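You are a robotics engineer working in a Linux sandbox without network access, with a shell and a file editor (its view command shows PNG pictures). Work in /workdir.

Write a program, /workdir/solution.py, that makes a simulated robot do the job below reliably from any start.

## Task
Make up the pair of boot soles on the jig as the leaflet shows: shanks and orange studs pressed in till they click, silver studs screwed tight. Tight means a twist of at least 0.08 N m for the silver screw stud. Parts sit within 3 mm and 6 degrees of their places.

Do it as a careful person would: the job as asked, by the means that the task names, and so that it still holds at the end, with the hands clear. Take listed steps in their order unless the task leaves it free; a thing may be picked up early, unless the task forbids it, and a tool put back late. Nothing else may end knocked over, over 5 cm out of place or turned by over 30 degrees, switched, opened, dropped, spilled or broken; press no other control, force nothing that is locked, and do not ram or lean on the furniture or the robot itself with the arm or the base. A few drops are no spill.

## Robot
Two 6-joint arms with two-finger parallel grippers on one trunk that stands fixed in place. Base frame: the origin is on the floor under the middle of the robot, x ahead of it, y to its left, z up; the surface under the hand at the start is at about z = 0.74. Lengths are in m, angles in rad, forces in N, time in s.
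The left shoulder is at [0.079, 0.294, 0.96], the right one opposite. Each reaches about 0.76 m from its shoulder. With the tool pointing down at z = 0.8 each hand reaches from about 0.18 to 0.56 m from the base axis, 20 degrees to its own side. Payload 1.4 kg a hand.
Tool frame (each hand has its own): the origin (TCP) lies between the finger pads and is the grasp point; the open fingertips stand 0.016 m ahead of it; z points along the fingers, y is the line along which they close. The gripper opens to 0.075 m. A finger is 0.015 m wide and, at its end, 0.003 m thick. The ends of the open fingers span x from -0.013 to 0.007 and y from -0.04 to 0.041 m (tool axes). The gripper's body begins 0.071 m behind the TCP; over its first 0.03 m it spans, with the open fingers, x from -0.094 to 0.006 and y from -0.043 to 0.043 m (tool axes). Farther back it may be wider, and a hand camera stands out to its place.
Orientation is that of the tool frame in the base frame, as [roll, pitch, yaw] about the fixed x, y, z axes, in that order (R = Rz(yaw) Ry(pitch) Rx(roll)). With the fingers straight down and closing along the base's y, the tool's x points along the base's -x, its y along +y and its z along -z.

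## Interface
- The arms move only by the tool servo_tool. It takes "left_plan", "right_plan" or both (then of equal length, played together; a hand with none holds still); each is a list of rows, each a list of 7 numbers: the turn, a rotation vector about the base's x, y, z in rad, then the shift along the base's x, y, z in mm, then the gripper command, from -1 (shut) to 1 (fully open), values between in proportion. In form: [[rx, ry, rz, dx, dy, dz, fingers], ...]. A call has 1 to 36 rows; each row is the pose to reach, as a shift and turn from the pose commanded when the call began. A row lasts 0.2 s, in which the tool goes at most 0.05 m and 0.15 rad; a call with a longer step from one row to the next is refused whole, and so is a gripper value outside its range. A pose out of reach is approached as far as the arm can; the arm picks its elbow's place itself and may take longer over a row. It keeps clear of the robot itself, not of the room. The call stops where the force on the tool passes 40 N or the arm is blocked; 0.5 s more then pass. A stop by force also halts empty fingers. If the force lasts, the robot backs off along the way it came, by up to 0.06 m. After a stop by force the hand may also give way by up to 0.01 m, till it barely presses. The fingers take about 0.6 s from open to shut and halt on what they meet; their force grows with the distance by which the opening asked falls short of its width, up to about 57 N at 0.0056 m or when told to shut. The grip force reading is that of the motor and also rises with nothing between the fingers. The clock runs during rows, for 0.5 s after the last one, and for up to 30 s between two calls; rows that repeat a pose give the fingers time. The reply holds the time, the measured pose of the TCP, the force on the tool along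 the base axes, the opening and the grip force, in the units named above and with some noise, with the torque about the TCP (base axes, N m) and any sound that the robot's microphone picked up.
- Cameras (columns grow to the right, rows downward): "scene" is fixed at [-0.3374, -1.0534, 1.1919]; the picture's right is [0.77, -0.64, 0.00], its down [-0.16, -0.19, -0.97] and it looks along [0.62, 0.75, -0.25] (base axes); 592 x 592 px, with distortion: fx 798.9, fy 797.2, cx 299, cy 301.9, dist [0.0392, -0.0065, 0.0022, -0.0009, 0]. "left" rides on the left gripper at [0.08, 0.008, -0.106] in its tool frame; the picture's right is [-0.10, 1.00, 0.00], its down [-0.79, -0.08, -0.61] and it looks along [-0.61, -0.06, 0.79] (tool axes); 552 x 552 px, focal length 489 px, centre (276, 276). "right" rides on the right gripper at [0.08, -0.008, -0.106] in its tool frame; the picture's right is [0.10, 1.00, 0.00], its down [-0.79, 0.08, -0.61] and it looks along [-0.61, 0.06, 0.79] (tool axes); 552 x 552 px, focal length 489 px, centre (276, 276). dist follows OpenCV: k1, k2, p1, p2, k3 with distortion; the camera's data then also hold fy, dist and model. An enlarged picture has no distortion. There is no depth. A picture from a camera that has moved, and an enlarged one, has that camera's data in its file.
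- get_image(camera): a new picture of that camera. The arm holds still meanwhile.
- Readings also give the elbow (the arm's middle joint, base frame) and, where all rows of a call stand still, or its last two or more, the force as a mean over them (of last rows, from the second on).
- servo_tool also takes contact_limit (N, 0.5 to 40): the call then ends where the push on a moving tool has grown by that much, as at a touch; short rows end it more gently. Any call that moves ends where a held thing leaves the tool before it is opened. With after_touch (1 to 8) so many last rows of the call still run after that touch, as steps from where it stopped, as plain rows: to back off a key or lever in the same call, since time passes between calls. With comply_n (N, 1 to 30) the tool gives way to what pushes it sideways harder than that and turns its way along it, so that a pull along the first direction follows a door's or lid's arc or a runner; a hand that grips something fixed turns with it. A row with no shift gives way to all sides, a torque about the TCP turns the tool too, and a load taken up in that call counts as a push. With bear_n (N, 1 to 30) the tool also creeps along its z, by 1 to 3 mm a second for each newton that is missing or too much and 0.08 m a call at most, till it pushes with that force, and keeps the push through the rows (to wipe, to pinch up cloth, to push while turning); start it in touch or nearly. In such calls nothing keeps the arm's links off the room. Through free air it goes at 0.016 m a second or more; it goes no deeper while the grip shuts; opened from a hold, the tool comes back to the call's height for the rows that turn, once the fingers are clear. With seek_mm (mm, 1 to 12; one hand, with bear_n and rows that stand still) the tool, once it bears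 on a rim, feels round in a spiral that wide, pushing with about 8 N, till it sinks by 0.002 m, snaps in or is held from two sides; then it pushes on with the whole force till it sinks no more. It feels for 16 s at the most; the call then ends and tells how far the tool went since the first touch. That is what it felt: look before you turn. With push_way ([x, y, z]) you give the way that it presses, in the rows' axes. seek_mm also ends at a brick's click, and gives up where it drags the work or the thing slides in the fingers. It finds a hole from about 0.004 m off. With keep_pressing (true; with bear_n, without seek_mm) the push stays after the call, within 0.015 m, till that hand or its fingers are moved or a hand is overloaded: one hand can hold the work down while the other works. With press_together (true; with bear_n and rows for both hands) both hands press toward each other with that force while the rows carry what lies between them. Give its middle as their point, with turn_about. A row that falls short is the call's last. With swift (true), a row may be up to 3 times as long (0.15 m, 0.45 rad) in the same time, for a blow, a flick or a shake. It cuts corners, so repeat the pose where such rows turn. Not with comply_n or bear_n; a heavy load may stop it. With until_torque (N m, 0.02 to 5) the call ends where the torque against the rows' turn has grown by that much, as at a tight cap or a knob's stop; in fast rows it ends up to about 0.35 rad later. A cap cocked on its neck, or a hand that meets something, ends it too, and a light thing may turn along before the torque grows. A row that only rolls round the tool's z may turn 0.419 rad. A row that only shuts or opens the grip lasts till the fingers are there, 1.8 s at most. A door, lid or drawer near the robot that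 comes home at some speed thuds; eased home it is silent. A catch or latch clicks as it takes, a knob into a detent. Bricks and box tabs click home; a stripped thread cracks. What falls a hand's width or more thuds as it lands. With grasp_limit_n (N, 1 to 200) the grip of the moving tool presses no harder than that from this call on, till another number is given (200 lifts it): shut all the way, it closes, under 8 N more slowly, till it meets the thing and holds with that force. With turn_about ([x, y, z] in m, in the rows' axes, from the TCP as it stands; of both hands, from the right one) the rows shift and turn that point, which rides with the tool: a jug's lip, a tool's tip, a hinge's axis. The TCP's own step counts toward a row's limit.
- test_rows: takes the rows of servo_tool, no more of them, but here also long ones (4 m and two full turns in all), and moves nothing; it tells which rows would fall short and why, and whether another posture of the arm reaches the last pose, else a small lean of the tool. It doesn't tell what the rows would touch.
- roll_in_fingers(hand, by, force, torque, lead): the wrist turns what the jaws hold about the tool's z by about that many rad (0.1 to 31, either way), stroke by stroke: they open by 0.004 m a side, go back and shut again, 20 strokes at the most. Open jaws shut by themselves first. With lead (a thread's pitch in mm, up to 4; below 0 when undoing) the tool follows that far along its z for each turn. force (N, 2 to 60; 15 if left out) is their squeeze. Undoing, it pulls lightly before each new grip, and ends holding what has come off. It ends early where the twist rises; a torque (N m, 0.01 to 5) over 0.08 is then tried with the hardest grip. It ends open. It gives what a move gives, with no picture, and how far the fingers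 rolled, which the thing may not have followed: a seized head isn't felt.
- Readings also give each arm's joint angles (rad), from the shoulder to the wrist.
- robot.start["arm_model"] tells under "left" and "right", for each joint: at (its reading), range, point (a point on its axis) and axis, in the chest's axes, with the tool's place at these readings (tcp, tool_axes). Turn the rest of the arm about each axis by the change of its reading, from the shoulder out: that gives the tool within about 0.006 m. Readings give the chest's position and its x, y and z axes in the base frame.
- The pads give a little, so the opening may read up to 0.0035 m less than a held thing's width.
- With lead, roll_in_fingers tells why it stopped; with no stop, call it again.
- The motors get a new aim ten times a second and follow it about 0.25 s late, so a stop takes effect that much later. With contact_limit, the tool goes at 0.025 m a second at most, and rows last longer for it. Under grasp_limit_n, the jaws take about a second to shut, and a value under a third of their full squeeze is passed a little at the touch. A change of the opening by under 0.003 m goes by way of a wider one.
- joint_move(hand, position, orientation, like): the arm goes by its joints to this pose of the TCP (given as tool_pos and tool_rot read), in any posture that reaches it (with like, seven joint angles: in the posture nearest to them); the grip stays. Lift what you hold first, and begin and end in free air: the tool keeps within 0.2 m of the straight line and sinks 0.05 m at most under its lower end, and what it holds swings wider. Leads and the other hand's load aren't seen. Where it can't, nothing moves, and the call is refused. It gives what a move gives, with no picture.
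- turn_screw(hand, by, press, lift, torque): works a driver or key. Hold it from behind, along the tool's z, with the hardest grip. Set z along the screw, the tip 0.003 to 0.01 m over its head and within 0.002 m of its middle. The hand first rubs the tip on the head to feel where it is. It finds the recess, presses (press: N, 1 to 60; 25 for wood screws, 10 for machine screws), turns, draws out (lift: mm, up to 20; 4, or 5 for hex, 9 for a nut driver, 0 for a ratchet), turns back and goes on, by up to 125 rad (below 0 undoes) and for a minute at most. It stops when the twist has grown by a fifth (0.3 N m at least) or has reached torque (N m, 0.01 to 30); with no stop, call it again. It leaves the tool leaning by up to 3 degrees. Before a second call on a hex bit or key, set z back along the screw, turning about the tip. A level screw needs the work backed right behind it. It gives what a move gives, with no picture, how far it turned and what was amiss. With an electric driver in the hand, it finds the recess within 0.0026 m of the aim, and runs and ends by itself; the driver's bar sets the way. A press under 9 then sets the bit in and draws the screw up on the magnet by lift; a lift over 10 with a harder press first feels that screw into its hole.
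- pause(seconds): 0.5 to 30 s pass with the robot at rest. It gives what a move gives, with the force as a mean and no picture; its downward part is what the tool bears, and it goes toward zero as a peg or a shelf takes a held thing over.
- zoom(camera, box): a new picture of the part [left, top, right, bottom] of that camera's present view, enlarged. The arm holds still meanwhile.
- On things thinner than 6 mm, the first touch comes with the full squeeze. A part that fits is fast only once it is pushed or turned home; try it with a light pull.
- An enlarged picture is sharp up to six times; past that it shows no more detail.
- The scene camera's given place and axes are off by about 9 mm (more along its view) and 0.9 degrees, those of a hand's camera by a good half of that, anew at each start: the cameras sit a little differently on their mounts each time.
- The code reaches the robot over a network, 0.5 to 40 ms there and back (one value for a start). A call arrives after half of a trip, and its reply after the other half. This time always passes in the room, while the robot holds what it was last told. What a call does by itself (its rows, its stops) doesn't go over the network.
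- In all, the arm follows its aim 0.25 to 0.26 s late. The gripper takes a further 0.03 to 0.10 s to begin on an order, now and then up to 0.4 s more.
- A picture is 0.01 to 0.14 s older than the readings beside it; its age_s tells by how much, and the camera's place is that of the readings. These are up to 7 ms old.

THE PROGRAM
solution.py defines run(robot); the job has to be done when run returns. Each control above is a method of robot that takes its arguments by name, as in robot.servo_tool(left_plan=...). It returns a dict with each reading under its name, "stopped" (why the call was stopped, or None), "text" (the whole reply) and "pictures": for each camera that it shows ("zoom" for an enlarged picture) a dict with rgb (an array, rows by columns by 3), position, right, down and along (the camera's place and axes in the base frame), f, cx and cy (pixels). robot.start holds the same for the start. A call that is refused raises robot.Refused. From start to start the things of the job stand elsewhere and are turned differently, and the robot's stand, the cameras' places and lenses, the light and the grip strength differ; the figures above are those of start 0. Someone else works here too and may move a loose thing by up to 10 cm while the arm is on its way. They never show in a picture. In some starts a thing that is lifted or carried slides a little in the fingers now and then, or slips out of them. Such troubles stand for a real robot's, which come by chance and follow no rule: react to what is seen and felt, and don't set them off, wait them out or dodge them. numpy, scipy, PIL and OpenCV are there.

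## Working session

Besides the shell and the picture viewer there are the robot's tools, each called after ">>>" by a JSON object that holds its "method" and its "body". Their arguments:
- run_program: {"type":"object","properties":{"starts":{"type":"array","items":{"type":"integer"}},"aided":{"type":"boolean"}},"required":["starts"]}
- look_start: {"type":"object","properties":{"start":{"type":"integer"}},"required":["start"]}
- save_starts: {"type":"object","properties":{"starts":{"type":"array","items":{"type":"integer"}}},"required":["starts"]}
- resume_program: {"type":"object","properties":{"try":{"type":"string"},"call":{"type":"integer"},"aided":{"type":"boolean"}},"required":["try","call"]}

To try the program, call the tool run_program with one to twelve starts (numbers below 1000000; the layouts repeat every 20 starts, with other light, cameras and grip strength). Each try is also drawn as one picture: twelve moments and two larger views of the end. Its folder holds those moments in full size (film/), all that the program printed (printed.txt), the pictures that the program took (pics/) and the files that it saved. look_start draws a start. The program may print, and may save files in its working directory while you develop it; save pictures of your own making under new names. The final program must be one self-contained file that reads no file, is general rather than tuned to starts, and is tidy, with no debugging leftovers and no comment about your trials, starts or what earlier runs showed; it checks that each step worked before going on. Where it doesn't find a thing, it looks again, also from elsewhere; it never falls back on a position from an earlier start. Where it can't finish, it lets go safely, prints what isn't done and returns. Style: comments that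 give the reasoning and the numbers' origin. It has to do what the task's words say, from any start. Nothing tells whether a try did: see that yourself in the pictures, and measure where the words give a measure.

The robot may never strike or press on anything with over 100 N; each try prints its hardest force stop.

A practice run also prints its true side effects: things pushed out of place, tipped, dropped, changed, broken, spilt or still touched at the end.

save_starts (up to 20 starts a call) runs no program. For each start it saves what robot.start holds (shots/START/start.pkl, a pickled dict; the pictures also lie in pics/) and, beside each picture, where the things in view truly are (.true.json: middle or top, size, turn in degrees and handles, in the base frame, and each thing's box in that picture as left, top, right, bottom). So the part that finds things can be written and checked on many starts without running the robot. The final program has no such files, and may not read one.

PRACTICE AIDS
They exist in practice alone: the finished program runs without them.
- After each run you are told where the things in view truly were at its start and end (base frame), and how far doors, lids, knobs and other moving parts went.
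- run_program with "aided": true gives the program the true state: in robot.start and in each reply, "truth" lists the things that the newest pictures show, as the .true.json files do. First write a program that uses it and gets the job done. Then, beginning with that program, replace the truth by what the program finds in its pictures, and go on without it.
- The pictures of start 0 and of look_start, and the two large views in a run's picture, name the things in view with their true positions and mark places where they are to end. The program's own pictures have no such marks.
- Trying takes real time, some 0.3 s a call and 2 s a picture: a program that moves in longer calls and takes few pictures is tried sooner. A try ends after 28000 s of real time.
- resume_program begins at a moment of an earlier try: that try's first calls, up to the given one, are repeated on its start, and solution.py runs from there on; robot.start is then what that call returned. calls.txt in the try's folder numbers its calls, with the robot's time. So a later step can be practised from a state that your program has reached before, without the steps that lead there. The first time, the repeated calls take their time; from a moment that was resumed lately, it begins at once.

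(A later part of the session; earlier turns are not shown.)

```bash
cd /workdir && ls && ls runs && wc -l src/*.py && cat build.sh && cat dev/ed.py
```

```text
__pycache__
build.sh
dev
mont.py
pics
runs
shots
show.py
sl.sh
solution.py
src
src_v1
src_v2
src_v3
src_v4
src_v5
src_v6
start0
tw.sh
020_start0
020_start1
020_start2
020_start3
020_start4
020_start5
021_start4
022_start4
023_start1
023_start2
024_start2
025_start1
025_start7
026_start1
026_start8
027_start8
028_start26
028_start29
028_start30
028_start31
028_start32
028_start33
029_start40
029_start41
029_start42
029_start43
029_start44
029_start45
029_start46
029_start47
029_start48
029_start54
030_start49
030_start50
030_start51
030_start52
030_start53
030_start55
030_start56
030_start57
030_start58
030_start59
030_start61
030_start68
  117 src/a_geom.py
   74 src/b_parts.py
  417 src/c_vision.py
   47 src/d_joints.py
  236 src/e_arm.py
  479 src/f_work.py
   34 src/g_run.py
 1404 total
#!/bin/bash
# usage: build.sh [suffix files]
cd /workdir; cat src/[a-y]_*.py "$@" > solution.py; python3 -m py_compile solution.py; wc -l solution.py
def sub(f,a,b):
    s=open(f).read(); assert s.count(a)==1,(f,a,s.count(a)); open(f,'w').write(s.replace(a,b))
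def cut(f,a,b,new):
    s=open(f).read();i=s.index(a);j=s.index(b,i) if b else len(s);open(f,'w').write(s[:i]+new+s[j:])
A,B,C,D,E,F=['/workdir/src/'+n+'.py' for n in('a_geom','b_parts','c_vision','d_joints','e_arm','f_work')]
```

```bash
cd /workdir && cat src/a_geom.py src/b_parts.py
```

```text
import cv2
import numpy as np
from scipy.optimize import least_squares
from scipy.spatial.transform import Rotation

MM = 1e-3
DEG = np.pi / 180
UP = np.array([0.0, 0.0, 1.0])
inv = np.linalg.inv
norm = np.linalg.norm


class Trouble(Exception):
    """A step that did not work; the message says what was seen or felt."""


# ---------------------------------------------------------------- geometry

def rot(v):
    """Rotation matrix of a rotation vector."""
    a = norm(v)
    if a < 1e-12:
        return np.eye(3)
    x, y, z = np.asarray(v) / a
    k = np.array([[0, -z, y], [z, 0, -x], [-y, x, 0]])
    return np.eye(3) + np.sin(a) * k + (1 - np.cos(a)) * k @ k


def rotvec(R):
    return Rotation.from_matrix(R).as_rotvec()


def squared(R):
    """The rotation nearest to a matrix of rounded numbers."""
    u, _, vt = np.linalg.svd(R)
    return u @ vt


def pose(p=(0, 0, 0), R=None):
    T = np.eye(4)
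    T[:3, 3] = p
    if R is not None:
        T[:3, :3] = R
    return T


def flat(x, y, z, yaw=0.0):
    """Pose of a thing that lies level."""
    return pose([x, y, z], rot(UP * yaw))


def at(T, P):
    return np.asarray(P) @ T[:3, :3].T + T[:3, 3]


def raised(T, dz):
    return pose(UP * dz) @ T


def about(point, turn):
    """The motion that turns by a rotation vector about a point."""
    R = rot(turn)
    return pose(point - R @ point, R)


def gap(A, B):
    """The shift and the turn, in base axes, that lead from pose A to pose B."""
    return np.r_[B[:3, 3] - A[:3, 3], rotvec(B[:3, :3] @ A[:3, :3].T)]


def nudged(T, step):
    return pose(T[:3, 3] + step[:3], rot(step[3:]) @ T[:3, :3])


def yaw_of(T):
    return np.arctan2(T[1, 0], T[0, 0])


def heading_of(tool):
    """Where the fingers point, seen from above: square to the line along which they close."""
    return np.arctan2(-tool[0, 1], tool[1, 1])


def lean_of(T):
    return np.arccos(np.clip(T[2, 2], -1, 1))


def wrap(a, period=2 * np.pi):
    return (a + period / 2) % period - period / 2


def circle(r, z=0.0, n=32, centre=(0, 0)):
    """Points round a level circle, anticlockwise from above."""
    a = np.arange(n) * 2 * np.pi / n
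    return np.c_[centre[0] + r * np.cos(a), centre[1] + r * np.sin(a), np.full(n, z)]


def along(corners, step, closed=True):
    """Evenly spread points on a polyline, with the line's direction at each."""
    ends = np.roll(corners, -1, 0) if closed else corners[1:]
    d = ends - corners[:len(ends)]
    length = norm(d, axis=1)
    run = np.r_[0, np.cumsum(length)]
    s = np.arange(step / 2, run[-1], step)
    i = np.searchsorted(run, s) - 1
    return corners[i] + d[i] * ((s - run[i]) / length[i])[:, None], d[i] / length[i, None]


def hand_pose(point, heading, tilt, roll=0.0, held=(0, 0, 0)):
    """Tool pose that brings the tool point `held` to `point`.

    The fingers point down and lean by `tilt` toward `heading`, and close level, across the
    heading. `roll` leans them to the left of the heading."""
    R = rot(UP * heading) @ rot([roll, 0, 0]) @ rot([0, -tilt, 0]) @ np.diag([-1.0, 1, -1])
    return pose(point - R @ np.asarray(held, float), R)


# ---------------------------------------------------------------- the parts
# Sizes were measured in enlarged pictures. A sole's frame has its origin on the top face, at
# the hole for the heel pin, and x toward the toe. The right sole is given; the left mirrors it.

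TABLE_Z = 0.7395
BOARD_Z = TABLE_Z + 13 * MM
JIG_Z = TABLE_Z + 12 * MM
SOLE_THICK = 9 * MM
SOLE_X = [-71, -65, -59, -52.5, -46, -27, -18, -1, 9, 27, 36, 46, 56, 66, 76, 85, 95, 104, 114,
          130, 139, 151, 161, 169, 176, 183]
SOLE_INNER = [11.7, 23.1, 28.2, 31.5, 32, 32, 31, 27.4, 25.5, 22.2, 21.2, 21.5, 24.6, 29, 33.3,
              38.4, 43, 44, 43.8, 43.1, 42, 38.8, 35.2, 30.8, 25.3, 15.4]
SOLE_OUTER = [-11.7, -23.1, -28.2, -31.5, -32, -32, -31, -28.4, -28, -28.4, -28.8, -29.7, -32.4,
              -35.7, -38.5, -41.4, -43.5, -43.9, -43.1, -40.3, -37.7, -32, -25.9, -19.4, -11.6, 1.6]
PIN_HOLES = [(0, 0), (125, 2)]
SHANK_HOLES = [(30, -3), (70, -3)]
ORANGE_HOLES = [(148, 24), (148, -17), (102, 29), (102, -29)]
SILVER_HOLES = [(-43, 19), (-43, -19)]
RING_RADIUS = 9 * MM
HEEL_PIN, TOE_PIN = 24 * MM, 12 * MM        # heights over the jig
PIN_Y = 54 * MM                             # the heel pins stand this far to each side of the jig's middle
PLATE = np.array([[-75, -114.6, 0], [186, -114.6, 0], [186, 114.6, 0], [-75, 114.6, 0]]) * MM      # the jig's top
SIDES = {"left": 1, "right": -1}
MIDDLE = np.array([50, 0, 0]) * MM          # of a sole, and of the jig, in their own frames
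BENCH = ((0.25, 0.8), (-0.65, 0.65))        # the part of the bench that the arms can reach


def on_sole(side, xy):
    """Points of the right sole, in mm, in the frame of this side's sole."""
    xy = np.array(xy, float)
    return np.concatenate([xy * [MM, -SIDES[side] * MM], np.zeros(xy.shape[:-1] + (1,))], -1)


def sole_outline(side):
    """Anticlockwise from above."""
    xy = np.r_[np.c_[SOLE_X, SOLE_OUTER], np.c_[SOLE_X, SOLE_INNER][::-1]]
    return on_sole(side, xy if side == "right" else xy[::-1])


def sole_seat(side):
    """A seated sole in the jig's frame, whose origin is on its top, between the heel pins."""
    return pose([0, SIDES[side] * PIN_Y, SOLE_THICK])


def lathe(profile):
    return np.vstack([circle(r * MM, z * MM) for r, z in profile])


def slab(length, width, height):
    """Corners of a block with rounded ends and a bevelled top: long along x, its underside at z = 0."""
    def ring(radius, z):
        arc = circle(radius, n=24) @ rot(UP * np.pi / 24).T
        return arc + np.sign(arc) * [length / 2 - 4.5, width / 2 - 4.5, 0] + UP * z
    return np.vstack([ring(4.5, 0), ring(4.5, height - 0.6), ring(3.9, height)]) * MM


# Convex bodies, each with its origin in the middle of the face that it rests on.
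ORANGE_BODY = lathe([(7.4, 0), (7.4, 7.7), (5.05, 12.9), (4.6, 13.4)])
HEXAGON, HEXAGON_HEIGHT = circle(8.66 * MM, n=6), 9 * MM
SILVER_CONE = lathe([(7, 9), (5.1, 15.4), (4.5, 16)])
SILVER_BODY = np.vstack([HEXAGON, HEXAGON + UP * HEXAGON_HEIGHT, SILVER_CONE])
SHANK_BODY = slab(56, 13.4, 8.6)
BAR_BODY = slab(132, 18, 10)
PEG_LENGTH, ORANGE_PEG_LENGTH = 7 * MM, 6.5 * MM
THREAD_LENGTH, THREAD_PITCH = 5.8 * MM, 1 * MM      # a silver stud's first 1.2 mm go in without turning

# A finger's outline as its camera sees it, in tool axes with y counted from the pad: the outer
# edge from root to tip, the tip, and the pad's slanted back edge.
FINGER = np.array([[8.0, 19.2, -40], [7.7, 7.5, -10.9], [7.5, 2.6, 17.2], [6.6, 0, 16],
                   [-6.9, 0.2, 16], [-53, 2.3, -40]]) * MM
CORNER = np.array([8.2, 0, 16.5]) * MM      # the fingertips' lowest point when the tool leans forward
FULL_OPENING = 0.075
```

```bash
cd /workdir && cat src/c_vision.py
```

```text
# ---------------------------------------------------------------- pictures

class View:
    """One picture, the camera's pose as the arm believes it, and what hides the scene in it."""

    def __init__(self, picture, camera):
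        self.picture, self.rgb = picture, np.asarray(picture["rgb"])
        self.f = picture["f"]
        self.centre = np.array([picture["cx"], picture["cy"]], float)
        self.camera = camera
        self.hidden = np.zeros(self.rgb.shape[:2], np.uint8)
        self.channels = {}

    def channel(self, name):
        """Ratios of colours, as logarithms: they change little with the light."""
        if name not in self.channels:
            colour = np.log(self.rgb.astype(np.float32) + 12)
            r, g, b = colour.transpose(2, 0, 1)
            self.channels[name] = np.ascontiguousarray({
                "blue": b - r, "orange": r - g, "yellow": g - b, "grey": b - g, "red": r, "deep": b,
                "dark": -np.maximum(r, b), "ink": -(r + g + b) / 3, "colour": colour}[name])
        return self.channels[name]

    def project(self, T, P):
        Q = at(inv(self.camera) @ T, P)
        return Q[..., :2] / np.maximum(Q[..., 2:], 5 * MM) * self.f + self.centre

    def sample(self, image, uv, outside=np.nan):
        m = (uv - 0.5).astype(np.float32).reshape(len(uv), -1, 2)
        values = cv2.remap(image, m, None, cv2.INTER_LINEAR, borderValue=(outside,) * 3)
        return values.reshape(uv.shape[:-1] + image.shape[2:])

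    def sees(self, uv):
        return self.sample(self.hidden, uv, 255) == 0

    def hide(self, T, P, convex=True, margin=3):
        """Marks the pixels that a body covers."""
        uv = np.round(self.project(T, P)).astype(np.int32)
        uv = cv2.convexHull(uv) if convex else uv
        cv2.fillPoly(self.hidden, [uv], 255)
        cv2.polylines(self.hidden, [uv], True, 255, 2 * margin + 1)

    def ground(self, uv, z):
        """Where a pixel's ray meets the level z."""
        ray = self.camera[:3, :3] @ np.r_[(np.asarray(uv) - self.centre) / self.f, 1]
        return self.camera[:3, 3] + ray * (z - self.camera[2, 3]) / min(ray[2], -1e-3)

    def plan(self, image, z, area, cell):
        """An image laid out on the level z as seen from above; nan where it is not seen."""
        x, y = np.meshgrid(np.arange(*area[0], cell), np.arange(*area[1], cell))
        uv = self.project(np.eye(4), np.stack([x, y, np.full(x.shape, z)], -1))
        return np.where(self.sees(uv), self.sample(image, uv), np.nan)


class Marks:
    """Points on a thing's contours, with the contour's direction D at each.

    Kind "edge": the channel is higher on the left of D, seen from the camera; kind "line": it is
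    higher on a stripe `width` wide; kind "step": the colour changes in any way. Less contrast than `least` does not count."""

    def __init__(self, P, D, channel, kind, least, width=0.0):
        self.P, self.D, self.channel, self.kind, self.least, self.width = P, D, channel, kind, least, width

    def placed(self, T):
        return Marks(at(T, self.P), self.D @ T[:3, :3].T, self.channel, self.kind, self.least, self.width)

    def only(self, keep):
        return Marks(self.P[keep], self.D[keep], self.channel, self.kind, self.least, self.width)

    def beside(self, view, T, body):
        """Those marks that lie outside a convex body's silhouette."""
        hull = cv2.convexHull(view.project(T, body).astype(np.float32))
        return self.only(np.array([cv2.pointPolygonTest(hull, (float(u), float(v)), True) < -1
                                   for u, v in view.project(T, self.P)], bool))

    def lay(self, view, T):
        """The points in sight, their pixels, and the contour's outward normals there."""
        uv = view.project(T, self.P)
        t = view.project(T, self.P + self.D * 0.1 * MM) - uv
        n = np.c_[-t[:, 1], t[:, 0]] / np.maximum(norm(t, axis=1), 1e-9)[:, None]
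        ok = view.sees(uv) if len(uv) else np.zeros(0, bool)
        return self.P[ok], uv[ok], n[ok]

    def contrast(self, view, uv, n, blur):
        """How well the picture shows this kind of contour at these pixels."""
        key = (self.channel, blur)
        if key not in view.channels:
            view.channels[key] = cv2.GaussianBlur(view.channel(self.channel), (0, 0), blur)
        image = view.channels[key]
        gap = 2.5 * blur + self.width * view.f / 0.4 if self.kind == "line" else 1.5 * blur
        inner, outer = view.sample(image, uv - gap * n), view.sample(image, uv + gap * n)
        c = inner - outer
        if self.kind == "line":
            c = view.sample(image, uv) - (inner + outer) / 2 - abs(c) / 4
        elif self.kind == "step":
            c = norm(c, axis=-1)
        return np.nan_to_num(c) / self.least * view.sees(uv)

    def trace(self, view, uv, n, reach):
        """Along each normal, the offset in pixels of the best contour, and whether there is one."""
        s = np.arange(-reach - 0.5, reach + 0.6, 0.5)
        c = self.contrast(view, uv[:, None] + n[:, None] * s[:, None], n[:, None], 0.8)
        peak = (c[:, 1:-1] >= c[:, :-2]) & (c[:, 1:-1] > c[:, 2:])
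        i = 1 + np.argmax(peak * c[:, 1:-1] * (1 - 0.5 * (s[1:-1] / reach) ** 2), 1)
        rows = np.arange(len(c))
        a, b, d = c[rows, i - 1], c[rows, i], c[rows, i + 1]
        offset = s[i] + 0.25 * (a - d) / np.minimum(a - 2 * b + d, -1e-6)
        return offset, (b > 1) & peak[rows, i - 1]


class Fit:
    """A thing's pose from its contours in a view, held near a guess.

    `marks(view, T)` lists the contours; `slack` is how far the guess may be off, as three shifts
    along and three turns about the thing's own axes through `pivot`. Afterwards T is the pose and
    share the part of the contour in sight that was met.

    Blur makes every edge show up to a pixel inside or outside its place. On a part 60 pixels wide
    that would pass for 4 mm of depth, so each kind of edge has its swell as a further unknown."""

    def __init__(self, view, marks, guess, slack, pivot=(0, 0, 0), search=14):
        self.view, self.marks, self.guess, self.pivot = view, marks, guess, np.asarray(pivot, float)
        swells = [0.7 if m.kind == "edge" else 0.3 if m.kind == "step" else 0.05 for m in marks(view, guess)]
        self.slack = np.r_[slack, swells]
        self.x = np.zeros(len(self.slack))
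        self.share, self.count, self.doubt = 0.0, 0, self.slack
        if search > 4:
            self.slide(search)
        for reach in [r for r in (16, 11, 7) if r < search * 0.6] + [5, 3.5, 2.5, 2]:
            self.refine(reach)
        self.T = self.moved(self.x)

    def moved(self, x):
        return self.guess @ pose(x[:3]) @ about(self.pivot, x[3:6])

    def laid(self):
        """For each kind of contour in sight: it, its points, their pixels and normals, and its number."""
        T = self.moved(self.x)
        found = [(m, *m.lay(self.view, T)) for m in self.marks(self.view, T)]
        return [(*f, np.full(len(f[1]), k)) for k, f in enumerate(found) if len(f[1])]

    def slide(self, search):
        """Slides the whole pattern over the picture first, so that no contour takes its neighbour's place."""
        laid = self.laid()
        if not laid:
            return
        step = max(1.0, search / 12)
        g = np.arange(-12, 13) * step
        shifts = np.stack(np.meshgrid(g, g), -1).reshape(-1, 2)
        score = sum(np.clip(m.contrast(self.view, uv[:, None] + shifts, n[:, None], step), 0, 2).sum(0)
                    for m, _, uv, n, _ in laid)
        best = shifts[np.argmax(score * (1 - 0.15 * (norm(shifts, axis=1) / search) ** 2))]
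        P, uv, n, kind = (np.concatenate([f[k] for f in laid]) for k in (1, 2, 3, 4))
        self.solve(P, uv + best, n, kind, 3 * step)

    def refine(self, reach):
        laid = self.laid()
        if not laid:
            return
        traced = [m.trace(self.view, uv, n, reach) for m, _, uv, n, _ in laid]
        P, uv, n, kind = (np.concatenate([f[k] for f in laid]) for k in (1, 2, 3, 4))
        offset, ok = (np.concatenate([t[k] for t in traced]) for k in (0, 1))
        miss = self.solve(P[ok], (uv + n * offset[:, None])[ok], n[ok], kind[ok], reach / 3.5)
        self.count = int((abs(miss) < 1.2).sum())
        self.share = self.count / len(P)

    def solve(self, P, uv, n, kind, scale):
        """Gauss-Newton steps in which a point counts the less the farther it is off."""
        def misses(x):
            return ((self.view.project(self.moved(x), P) - uv) * n).sum(1) + x[6:][kind]
        for _ in range(5):
            r = misses(self.x)
            J = np.c_[np.stack([(misses(self.x + d) - r) / 1e-6 for d in np.eye(6, len(self.x)) * 1e-6], 1),
                      np.eye(len(self.x) - 6)[kind]]
            w = 1 / (1 + (r / scale) ** 2) / (2 * scale) ** 2
            H = J.T @ (J * w[:, None]) + np.diag(self.slack ** -2.0)
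            self.x = self.x - np.linalg.solve(H, J.T @ (w * r) + self.x / self.slack ** 2)
        self.doubt = np.sqrt(np.diag(inv(H)))
        return misses(self.x)


def slack(shift, lift, lean, turn):
    """Room for a fit: level and upright shifts in mm, lean and turn in degrees."""
    return [shift * MM, shift * MM, lift * MM, lean * DEG, lean * DEG, turn * DEG]


def rim(view, T, body, channel, least, kind="edge", step=2.5):
    """Marks on the silhouette of a convex body, `step` pixels apart."""
    uv = view.project(T, body).astype(np.float32)
    order = cv2.convexHull(uv, clockwise=True, returnPoints=False)[:, 0]
    run = np.r_[0, np.cumsum(norm(np.roll(uv[order], -1, 0) - uv[order], axis=1))]
    s = np.arange(step / 2, run[-1], max(step, run[-1] / 250))
    i = np.searchsorted(run, s) - 1
    a, d = body[order[i]], body[np.roll(order, -1)[i]] - body[order[i]]
    return Marks(a + d * ((s - run[i]) / np.diff(run)[i])[:, None], d / norm(d, axis=1)[:, None],
                 channel, kind, least)


def rounds(centres, radius, step):
    parts = [along(circle(radius, c[2], 96, c), step) for c in centres]
    return np.vstack([p[0] for p in parts]), np.vstack([p[1] for p in parts])


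def sole_marks(side):
    """The painted rings, the holes' mouths and the top face's edge."""
    studs = on_sole(side, ORANGE_HOLES + SILVER_HOLES)
    rings = Marks(*rounds(studs, RING_RADIUS, 1.5 * MM), "red", "line", 0.1, 1 * MM)
    mouths = [rounds(on_sole(side, PIN_HOLES), 3.9 * MM, 1.5 * MM), rounds(studs, 3.1 * MM, 1.5 * MM),
              rounds(on_sole(side, SHANK_HOLES), 2.8 * MM, 1.5 * MM)]
    holes = Marks(np.vstack([m[0] for m in mouths]), -np.vstack([m[1] for m in mouths]), "deep", "edge", 0.2)
    P, D = along(sole_outline(side), 3 * MM)

    def marks(view, T, floor=None):
        # Where the side wall shows, the edge is a step to darker blue; elsewhere to another colour.
        wall = (np.cross(D, UP) * (at(inv(T), view.camera[:3, 3]) - P)).sum(1) > 0
        return [rings, holes, Marks(P[wall], D[wall], "deep", "edge", 0.12),
                Marks(P[~wall], D[~wall], "blue", "edge", 0.25)]
    return marks


def silver_marks(view, T, floor=None):
    """The steel mirrors what is round it, so any change of colour counts: on the hexagon's
    edges that face the camera, and on the cone's outline."""
    eye = at(inv(T), view.camera[:3, 3])
    P, D = along(HEXAGON, 0.8 * MM)
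    foot = Marks(P, D, "colour", "step", 0.12)
    facing = (np.cross(D, UP) * (eye - P)).sum(1) > 0
    shoulder = foot.placed(pose(UP * HEXAGON_HEIGHT))
    return [foot.only(facing), shoulder.only(facing), shoulder.only(~facing).beside(view, T, SILVER_CONE),
            rim(view, T, SILVER_CONE, "colour", 0.12, "step")]


def pegged_marks(body, channel, least, pegs):
    """The outline of a body and, as far as they show over the level `floor`, of its pegs."""
    def marks(view, T, floor=np.inf):
        found = [rim(view, T, body, channel, least)]
        for place, length in pegs:
            peg = lathe([(2.8, 0), (2.8, 1.3 - length / MM), (1.5, -length / MM)]) + place
            found[0] = found[0].beside(view, T, peg)
            side = rim(view, T, peg, channel, least).beside(view, T, body)
            found.append(side.only(at(T, side.P)[:, 2] > floor))
        return found
    return marks


def bar_marks(view, T, floor=None):
    P, D = rounds([(x, 0, BAR_BODY[:, 2].max()) for x in (-PIN_Y, PIN_Y)], 3.9 * MM, 1 * MM)
    return [rim(view, T, BAR_BODY, "yellow", 0.15), Marks(P, -D, "red", "edge", 0.15)]


def print_marks(side):
    """The outline of a sole, printed on the jig."""
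    return Marks(*along(sole_outline(side), 3 * MM), "ink", "line", 0.025, 0.5 * MM).placed(
        pose([0, SIDES[side] * PIN_Y, 0]))


def plate_sides():
    P, D = along(PLATE, 4 * MM)
    return Marks(P, D, "grey", "edge", 0.08).only(abs(D[:, 0]) > 0.5)


def sight_jig(view):
    """First the grey plate, which faces the robot give or take; then its edges; then the print."""
    T = find_shape(view, view.channel("grey") > -0.22, PLATE, JIG_Z, np.arange(-40, 41, 4) * DEG)
    edges = Marks(*along(PLATE, 4 * MM), "grey", "edge", 0.08)
    T = Fit(view, lambda *_: [edges], T, slack(15, 12, 4, 4), MIDDLE, 36).T
    prints = [print_marks(side) for side in SIDES]
    fit = Fit(view, lambda *_: prints, T, slack(8, 8, 3, 3), MIDDLE, 24)
    return fit if good(fit, 200, 0.7) else None


def finger_points(opening, sign):
    return (FINGER + [0, opening / 2, 0]) * [1, sign, 1]


def finger_marks(opening):
    parts = []
    for sign in (1, -1):
        F = finger_points(opening, sign)
        for a, b, n in zip(F, F[1:], (14, 14, 4, 8, 16)):
            t = np.linspace(0.3, 0.6, n) if n == 4 else np.linspace(0.1, 0.85, n)
            parts.append((a + t[:, None] * (b - a), np.tile(sign * (b - a) / norm(b - a), (n, 1))))
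    return Marks(np.vstack([p[0] for p in parts]), np.vstack([p[1] for p in parts]), "dark", "edge", 0.15)


def hide_gripper(view, T, opening, margin=3):
    for sign in (1, -1):
        F = finger_points(opening, sign)
        root = np.array([[8 * MM, sign * (opening / 2 + 30 * MM), -66 * MM], [8 * MM, sign * opening / 2, -66 * MM],
                         [-75 * MM, sign * (opening / 2 + 2 * MM), -66 * MM]])
        pad = F[3] - UP * 27 * MM
        view.hide(T, np.vstack([F[1:5], pad, F[4] + (F[5] - F[4]) * 0.48]), margin=margin)
        view.hide(T, np.vstack([F[:2], pad, F[4] + (F[5] - F[4]) * 0.48, root]), margin=margin)
    view.hide(T, np.array([[x, y, z] for x, z in ((6, -54), (20, -85)) for y in (-90, 90)]) * MM)


def find_shape(view, mask, outline, z, yaws):
    """The pose at which a level outline best covers a colour mask and leaves its surroundings free."""
    cell, size, found = 2 * MM, 100, []
    plan = np.nan_to_num(view.plan(mask.astype(np.float32) * 2 - 1, z, BENCH, cell)).astype(np.float32)
    for yaw in yaws:
        corners = np.round(((outline - MIDDLE) @ rot(UP * yaw).T)[:, :2] / cell + size).astype(np.int32)
        pattern = np.zeros((2 * size + 1,) * 2, np.float32)
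        cv2.polylines(pattern, [corners], True, -0.7, 9)
        cv2.fillPoly(pattern, [corners], 1)
        _, score, _, (i, j) = cv2.minMaxLoc(cv2.filter2D(plan, -1, pattern, borderType=cv2.BORDER_CONSTANT))
        found.append((score, BENCH[0][0] + i * cell, BENCH[1][0] + j * cell, z, yaw))
    return flat(*max(found)[1:]) @ pose(-MIDDLE)


def find_bodies(view, mask, body, z, yaws=(0.0,)):
    """Poses, on the level z, at which a convex body's silhouette covers a blob of the mask."""
    mask = cv2.morphologyEx((mask & (view.hidden == 0)).astype(np.uint8), cv2.MORPH_OPEN, np.ones((3, 3)))
    count, labels, stats, centres = cv2.connectedComponentsWithStats(mask)
    found = []
    for k in np.flatnonzero(stats[1:, cv2.CC_STAT_AREA] > 60) + 1:
        x, y, _ = view.ground(centres[k] + 0.5, z + body[:, 2].max() / 2)
        blob, best = labels == k, (0, None)
        for yaw in yaws:
            drawn = np.zeros_like(mask)
            uv = view.project(flat(x, y, z, yaw), body) - 0.5
            cv2.fillPoly(drawn, [cv2.convexHull(np.round(uv).astype(np.int32))], 1)
            drawn = (drawn > 0) & (view.hidden == 0)
            best = max(best, ((drawn & blob).sum() / (drawn | blob).sum(), flat(x, y, z, yaw)), key=lambda b: b[0])
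        if best[0] > 0.5:
            found.append(best[1])
    return found


def good(fit, count, share=0.6):
    return fit.count >= count and fit.share >= share


class Part:
    """A kind of loose part: its shape and looks, and how the fingers may take it.

    It is gripped across its x axis, at `waist`, where it is `width` wide, and looks the same again
    after a turn by `period`. `pins` lists where it meets what it is put on, as (point, height over
    its seat at which they meet). A part that stands free may be gripped askew by one of `skews`,
    since the closing fingers turn it; one that stands in holes by fingers that lean by `rolls`."""

    waist, middle = pose(UP * 0.7 * MM), np.zeros(3)
    pitch = 1.5         # degrees by which one picture may change its pitch in the fingers
    skews = rolls = (0,)
    least_tilt = 25
    pegged = True
    sure = 0.75         # the share of its contours that a true fit meets
    top = 0.0           # height of its origin over the ground

    def __init__(self, name, body, width, period, pins, mask, marks, **more):
        self.name, self.body, self.width, self.period = name, body, width * MM, period * DEG
        self.pins, self.mask, self.marks = pins, mask, marks
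        self.entered = 2 * MM
        self.__dict__.update(more)

    def hide(self, view, T):
        view.hide(T, self.body)

    def settled(self, T):
        """A measured pose, made level on the board or the table if it is nearly that."""
        for z in (BOARD_Z + self.top, TABLE_Z + self.top):
            if abs(at(T, self.middle)[2] - z) < 4 * MM and lean_of(T) < 2 * DEG:
                return flat(*T[:2, 3], z, yaw_of(T))
        return T

    def find(self, view):
        guesses = find_bodies(view, self.mask(view), self.body, BOARD_Z, np.arange(0, self.period, 6 * DEG))
        fits = [Fit(view, self.marks, T, slack(4, 0.5, 0.1, 5), search=8) for T in guesses]
        return [fit.T for fit in fits if good(fit, 20, 0.5)]


class Sole(Part):
    """Gripped at its waist, whose sides are parallel but run 3 degrees askew."""

    def __init__(self, side):
        self.outline, self.side = sole_outline(side), side
        super().__init__(
            side + " sole", np.vstack([self.outline, self.outline - UP * SOLE_THICK]), 51, 360,
            list(zip(on_sole(side, PIN_HOLES), (HEEL_PIN, TOE_PIN))), lambda view: view.channel("blue") > 0.35, sole_marks(side), middle=MIDDLE, skews=(0, 10, 20),
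            waist=pose(on_sole(side, (34, -3.8)) - UP * SOLE_THICK, rot(UP * SIDES[side] * 3 * DEG)),
            least_tilt=28, top=SOLE_THICK, pegged=False)

    def hide(self, view, T):
        for z in (0, -SOLE_THICK / 2, -SOLE_THICK):
            view.hide(T, self.outline + UP * z, convex=False)

    def sight(self, view):
        T = find_shape(view, self.mask(view), self.outline, BOARD_Z + SOLE_THICK, np.arange(-90, 90, 4) * DEG)
        fit = Fit(view, self.marks, T, slack(15, 12, 4, 4), MIDDLE, 28)
        return fit if good(fit, 300, 0.7) else None

    def find(self, view):
        fit = self.sight(view)
        return [fit.T] if fit else []


def above_ground(view, channel):
    """A channel less its middle value in the picture, which is the wood's."""
    return view.channel(channel) - np.median(view.channel(channel)[view.hidden == 0])


# The masks' limits lie about halfway between the wood and the part.
SOLES = {side: Sole(side) for side in SIDES}
BAR = Part("clamp bar", BAR_BODY, 18, 180, [(np.array([x, 0, 0]), HEEL_PIN - SOLE_THICK) for x in (-PIN_Y, PIN_Y)],
           lambda v: (v.channel("yellow") > 0.75) & (v.channel("orange") < 0.5), bar_marks,
           skews=range(0, 55, 3), pegged=False)
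SHANK_PEGS = [(np.array([x * MM, 0, 0]), PEG_LENGTH) for x in (-20, 20)]
SHANK = Part("shank", SHANK_BODY, 13.4, 180, SHANK_PEGS, lambda v: above_ground(v, "dark") > 0.7,
             pegged_marks(SHANK_BODY, "dark", 0.2, SHANK_PEGS), rolls=range(0, 18, 2))
ORANGE_PEG = [(np.zeros(3), ORANGE_PEG_LENGTH)]
ORANGE = Part("orange stud", ORANGE_BODY, 15, 6, ORANGE_PEG, lambda v: v.channel("orange") > 0.55,
              pegged_marks(ORANGE_BODY, "orange", 0.12, ORANGE_PEG), sure=0.6, pitch=0.3)
# The TCP lies 44 mm beside the wrist's axis and 185 mm below its middle. Leaning by 13 degrees
# puts the wrist right over the stud, so that it does the screwing nearly alone.
SILVER = Part("silver stud", SILVER_BODY, 15, 60, [(np.zeros(3), PEG_LENGTH)],
              lambda v: (above_ground(v, "grey") > 0.07) & (above_ground(v, "dark") < 0.9), silver_marks,
              least_tilt=13, entered=0.6 * MM, sure=0.6, pitch=0.3)
```

```bash
cd /workdir && cat src/d_joints.py src/e_arm.py
```

```text
# ---------------------------------------------------------------- the arms

class Joints:
    """One arm's kinematics, from the model that the robot gives."""

    USED = [0, 1, 3, 4, 5, 6]       # the third of the seven joints is a dummy
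    # Straighter than this the elbow gains under 10 mm of reach, and the robot's own solver balks.
    STRAIGHTEST = 0.6

    def __init__(self, model, chest):
        self.home = np.array(model["at"])[self.USED]
        self.low, self.high = (np.array(model["range"])[self.USED] + [0.04, -0.04]).T
        self.low[2] = self.STRAIGHTEST
        self.points = at(chest, model["point"])[self.USED]
        axes = np.array(model["axis"])[self.USED] @ chest[:3, :3].T
        self.axes = axes / norm(axes, axis=1)[:, None]
        self.tool = chest @ pose(model["tcp"], squared(np.array(model["tool_axes"]).T))

    def forward(self, q):
        """The tool's pose, and how it shifts and turns with each joint."""
        T, axes, points = np.eye(4), [], []
        for axis, point, angle in zip(self.axes, self.points, q - self.home):
            axes.append(T[:3, :3] @ axis)
            points.append(at(T, point))
            T = T @ about(point, axis * angle)
        T = T @ self.tool
        return T, np.vstack([np.cross(axes, T[:3, 3] - points).T, np.transpose(axes)])

    def place(self, q):
        return self.forward(q)[0]

    def solve(self, T, q, limits=True):
        """Joint angles for a pose, starting from q. Out of reach, the lean gives way before the place."""
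        weight = np.array([1, 1, 1, 0.1, 0.1, 0.1])
        low, high = (self.low, self.high) if limits else (-np.inf, np.inf)
        for _ in range(40):
            now, J = self.forward(q)
            e, J = weight * gap(now, T), weight[:, None] * J
            step = np.linalg.solve(J.T @ J + 1e-6 * np.eye(6), J.T @ e)
            free = ~((q <= low) & (step < 0) | (q >= high) & (step > 0))
            step = np.linalg.solve((J * free).T @ (J * free) + 1e-6 * np.eye(6), (J * free).T @ e)
            q = np.clip(q + step * min(1, 0.3 / max(abs(step).max(), 1e-9)), low, high)
            if abs(step).max() < 1e-4:
                break
        return q


def camera_pose(picture):
    return pose(picture["position"], squared(np.array([picture[k] for k in ("right", "down", "along")]).T))


class Arm:
    """One arm with its camera. `read` is the tool's pose as the motors tell it, T as it truly is."""

    # What the readings do not show, and how large it may be: an offset in each joint, the droop
    # of the three pitch joints at full reach, and a lean of the whole arm.
    ERROR_SPREAD = np.array([1.5, 1.5, 1.5, 2, 2.5, 2.5, 1, 1, 1, 1, 1.5]) * DEG
    # The first joint has some 3 mm of play and the others stick. Coming down at this slant, always
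    # outward and round the same way, leaves every joint in the same state at each arrival.
    SLANT = 0.3
    STIFFNESS = np.array([80, 80, 80, 13, 11, 11])      # N m per rad: torque readings over the joints' lag
    TRAVEL_Z = TABLE_Z + 0.085      # of the TCP: fingers and load clear the pins by 25 mm or more

    def __init__(self, robot, side):
        start = robot.start
        self.robot, self.side, self.sign = robot, side, SIDES[side]
        chest = pose(start["chest position"], squared(np.transpose(start["chest axes"])))
        self.joints = Joints(start["arm_model"][side], chest)
        self.errors = np.zeros(len(self.ERROR_SPREAD))
        self.note(start)
        self.sent = self.rest = self.read
        self.grip, self.clicked = 1.0, False
        self.lead = np.zeros(6)     # by how much a command must lead the tool at the foot of the slant
        self.mount = inv(self.read) @ camera_pose(start["pictures"][side])

    def note(self, reply):
        self.reply = reply
        self.opening = reply[self.side + "_grip_width"]
        self.read = pose(reply[self.side + "_tool_pos"],
                         Rotation.from_euler("xyz", reply[self.side + "_tool_rot"]).as_matrix())
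        self.q = self.joints.solve(self.read, np.array(reply[self.side + "_joint angles"])[Joints.USED], False)

    @property
    def T(self):
        return self.truly(self.q, self.errors)

    def truly(self, q, errors):
        lever = -self.joints.forward(q)[1][2, 1:4] / 0.4
        T = self.joints.place(q + errors[:6] + np.r_[0, errors[6:9] * lever, 0, 0])
        return about(self.joints.points[0], [*errors[9:], 0]) @ T

    def angles(self, T):
        """The joint readings at which the tool truly has this pose, or comes nearest to it."""
        q = self.joints.solve(T, self.joints.home)
        for _ in range(2):
            q = self.joints.solve(nudged(T, gap(self.truly(q, self.errors), self.joints.place(q))), q)
        return q

    def aim(self, T):
        return self.joints.place(self.angles(T))

    def reaches(self, T):
        """With 6 mm to spare, for what the next picture may add."""
        T = pose(self.outward(T) * 6 * MM) @ T
        miss = gap(self.truly(self.angles(T), self.errors), T)
        return norm(miss[:3]) < 0.5 * MM and norm(miss[3:]) < 0.4 * DEG

    def bearing(self, T):
        """The heading from the shoulder to a pose."""
        x, y, _ = T[:3, 3] - self.joints.points[0]
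        return np.arctan2(y, x)

    def outward(self, T):
        return rot(UP * self.bearing(T))[:, 0]

    def over(self, T, height):
        """The pose on the slanted way down to T."""
        return pose(rot(UP * self.bearing(T)) @ [-self.SLANT, self.sign * self.SLANT, 1] * height) @ T

    def send(self, poses, **options):
        """Plays commanded poses, one a row, and returns why the call stopped early, if it did."""
        for first in range(0, len(poses), 36):
            part = poses[first:first + 36]
            steps = [gap(self.sent, T) for T in part]
            rows = [[float(x) for x in (*s[3:], *s[:3] / MM, self.grip)] for s in steps]
            try:
                self.note(self.robot.servo_tool(**{self.side + "_plan": rows}, **options))
            except self.robot.Refused as refusal:
                raise Trouble(f"the {self.side} arm refused a move: {refusal}")
            heard = str(self.reply.get("heard"))        # a part snaps in, and pops when it is pulled out again
            if "snap" in heard or "pop" in heard:
                self.clicked = heard.rfind("snap") > heard.rfind("pop")
            self.sent = part[-1]
            if self.reply["stopped"]:
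                self.sent = self.read
                return self.reply["stopped"]

    def play(self, poses):
        """Ends with two rows at rest, so that the readings hold for the next picture."""
        stopped = self.send(poses + poses[-1:] * 2)
        if stopped:
            raise Trouble(f"the {self.side} arm was stopped: {stopped}")

    @staticmethod
    def rows_for(start, end, pace):
        way = gap(start, end)
        return int(max(norm(way[:3]) / pace, norm(way[3:]) / 0.125)) + 1

    def line(self, start, end, pace):
        """Commanded poses along a straight line, all within reach."""
        n, poses, q = self.rows_for(start, end, pace), [], self.q
        for t in np.arange(1, n) / n:
            q = self.joints.solve(nudged(start, gap(start, end) * t), q)
            poses.append(self.joints.place(q))
        return poses + [end]

    def swing(self, start, end):
        """Commanded poses on the joints' own way, which never winds the wrist past its stops; kept from sagging."""
        a, b = (self.joints.solve(T, self.joints.home) for T in (start, end))
        floor, fine = min(start[2, 3], end[2, 3]), []
        for q in np.linspace(a, b, 100):
            T = self.joints.place(q)
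            fine.append(self.joints.place(self.joints.solve(raised(T, max(0, floor - T[2, 3])), q)))
        poses = [start]
        for T, following in zip(fine, fine[1:] + [end]):
            if self.rows_for(poses[-1], following, 45 * MM) > 1:
                poses += self.line(poses[-1], T, 45 * MM)
        return poses[1:] + self.line(poses[-1], end, 45 * MM)

    def go(self, T, opening=None):
        """Up, across and down the slant to T, to within the few millimetres that the arm trails."""
        def high(T):
            return self.aim(raised(T, max(0, self.TRAVEL_Z - T[2, 3])))
        lead, top, poses = self.over(T, 25 * MM), self.T, [self.sent]
        if top[2, 3] < self.TRAVEL_Z:       # slowly at first, while pegs or pins may still be in their holes
            top = raised(top, 22 * MM)
            poses += self.line(poses[-1], self.aim(top), 7 * MM)
        if opening is not None:             # only now, with the fingers clear of what they have let go
            self.send(poses[1:])
            self.set_jaws(opening)
            poses = [self.sent]
        way = gap(top, lead)
        if norm(way[:2]) > 25 * MM or norm(way[3:]) > 15 * DEG:
            poses += self.line(poses[-1], high(top), 25 * MM)
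            poses += self.swing(poses[-1], high(lead))
        poses += self.line(poses[-1], self.aim(lead), 25 * MM)
        self.play(poses[1:] + self.line(poses[-1], self.aim(T), 7 * MM))
        self.lead = gap(self.T, T)

    def land(self, T):
        """Backs off up the slant and comes down it anew, to rest at T, in the air. Returns the miss.

        Small corrections would be lost in the joints' friction or overshoot. A fresh approach with
        a corrected lead comes to rest within about 0.5 mm, and 1 mm in height."""
        poses = [self.sent]
        back = self.over(self.T, max(0, T[2, 3] + 12 * MM - self.T[2, 3]))
        for stop, pace in ((back, 12), (self.over(T, 17 * MM), 12), (self.over(T, 6 * MM), 7), (T, 3)):
            poses += self.line(poses[-1], self.reachable(nudged(self.aim(stop), self.lead)), pace * MM)
        self.rest = poses[-1]
        self.play(poses[1:])
        miss = gap(self.T, T)
        self.lead = self.lead + 0.6 * miss
        return miss[:3]

    def settle(self, T):
        """Lands again and again, until the miss is small."""
        for _ in range(4):
            x, y, z = self.land(T)
            if np.hypot(x, y) < 1.3 * MM and abs(z) < 1 * MM:
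                return

    def reachable(self, command):
        return self.joints.place(self.joints.solve(command, self.q))

    def creep(self, T):
        """Straight to a pose close by. The command keeps the lead that it has over the tool."""
        self.rest = self.reachable(nudged(self.sent, gap(self.T, T)))
        self.play(self.line(self.sent, self.rest, 3 * MM))

    def loaded(self, point, force):
        """The command that puts this force on a point, beyond what the command `rest` does.

        A command that simply lies lower would send so soft an arm skating outward. Instead each
        joint's command leads by just the torque that the force needs, over its stiffness."""
        torques = self.joints.forward(self.q)[1].T @ np.r_[force, np.cross(point - self.T[:3, 3], force)]
        return self.joints.place(self.joints.solve(self.rest, self.q, False) + torques / self.STIFFNESS)

    def press(self, point, force, stir=0.0):
        """Pushes down at a point. Friction alone can hold a part on a chamfer; a sideways force
        `stir` that goes once round lets it slip in."""
        down, poses = -UP * force, [self.sent]
        ring = list(circle(stir, n=6) @ rot(UP * self.bearing(self.T)).T + down) if stir else []
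        for load in [down] + ring + ring[:1] + [down] * bool(stir):
            poses += self.line(poses[-1], self.loaded(point, load), 15 * MM)
        return self.send(poses[1:] + poses[-1:] * 2)

    def fingertips(self):
        """Their lowest point."""
        tips = at(self.T, [CORNER * [a, 1, 1] + [0, b * self.opening / 2, 0] for a in (1, -1) for b in (1, -1)])
        return tips[np.argmin(tips[:, 2])]

    def twist(self):
        """The torque against a clockwise turn, seen from above."""
        return self.reply[self.side + "_ft_torque"][2]

    def set_jaws(self, width):
        """Takes effect with the next rows."""
        self.grip = float(np.clip(2 * width / FULL_OPENING - 1, -1, 1))

    def jaws(self, width):
        self.set_jaws(width)
        self.send([self.sent] * 3)

    def look(self):
        picture = self.robot.get_image(camera=self.side)["pictures"][self.side]
        view = View(picture, self.T @ self.mount)
        hide_gripper(view, self.T, self.opening)
        return view

    def find_mount(self, view):
        """The camera's pose on the gripper, from the outline of the fingers in its picture."""
        bare, marks = View(view.picture, self.mount), finger_marks(self.opening)
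        # The camera may sit 15 mm and a degree off its drawn place.
        fit = Fit(bare, lambda *_: [marks], np.eye(4), slack(6, 8, 0.35, 0.35), self.mount[:3, 3], search=48)
        return inv(fit.T) @ self.mount if fit.share > 0.7 else None

    def calibrate(self, sightings):
        """Finds the arm's errors from sightings (thing, its z, joint readings, its pose in the camera's
        frame): a thing lies level, and in one place from wherever it is seen."""
        n, things = len(self.errors), sorted({s[0] for s in sightings})
        spread = np.array([0.8 * MM, 0.8 * MM, 0.4 * MM, 0.2 * DEG, 0.2 * DEG, 0.2 * DEG])
        first = {k: self.truly(q, self.errors) @ self.mount @ seen for k, _, q, seen in sightings}

        def misses(x):
            places = dict(zip(things, x[n:].reshape(-1, 3)))
            return np.concatenate([x[:n] / self.ERROR_SPREAD] + [
                gap(flat(*places[k][:2], z, places[k][2]), self.truly(q, x[:n]) @ self.mount @ seen) / spread
                for k, z, q, seen in sightings])
        x = np.concatenate([self.errors] + [[*first[k][:2, 3], yaw_of(first[k])] for k in things])
        x = least_squares(misses, x, loss="soft_l1", f_scale=3, xtol=1e-4, ftol=1e-4).x
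        self.errors = x[:n]
```

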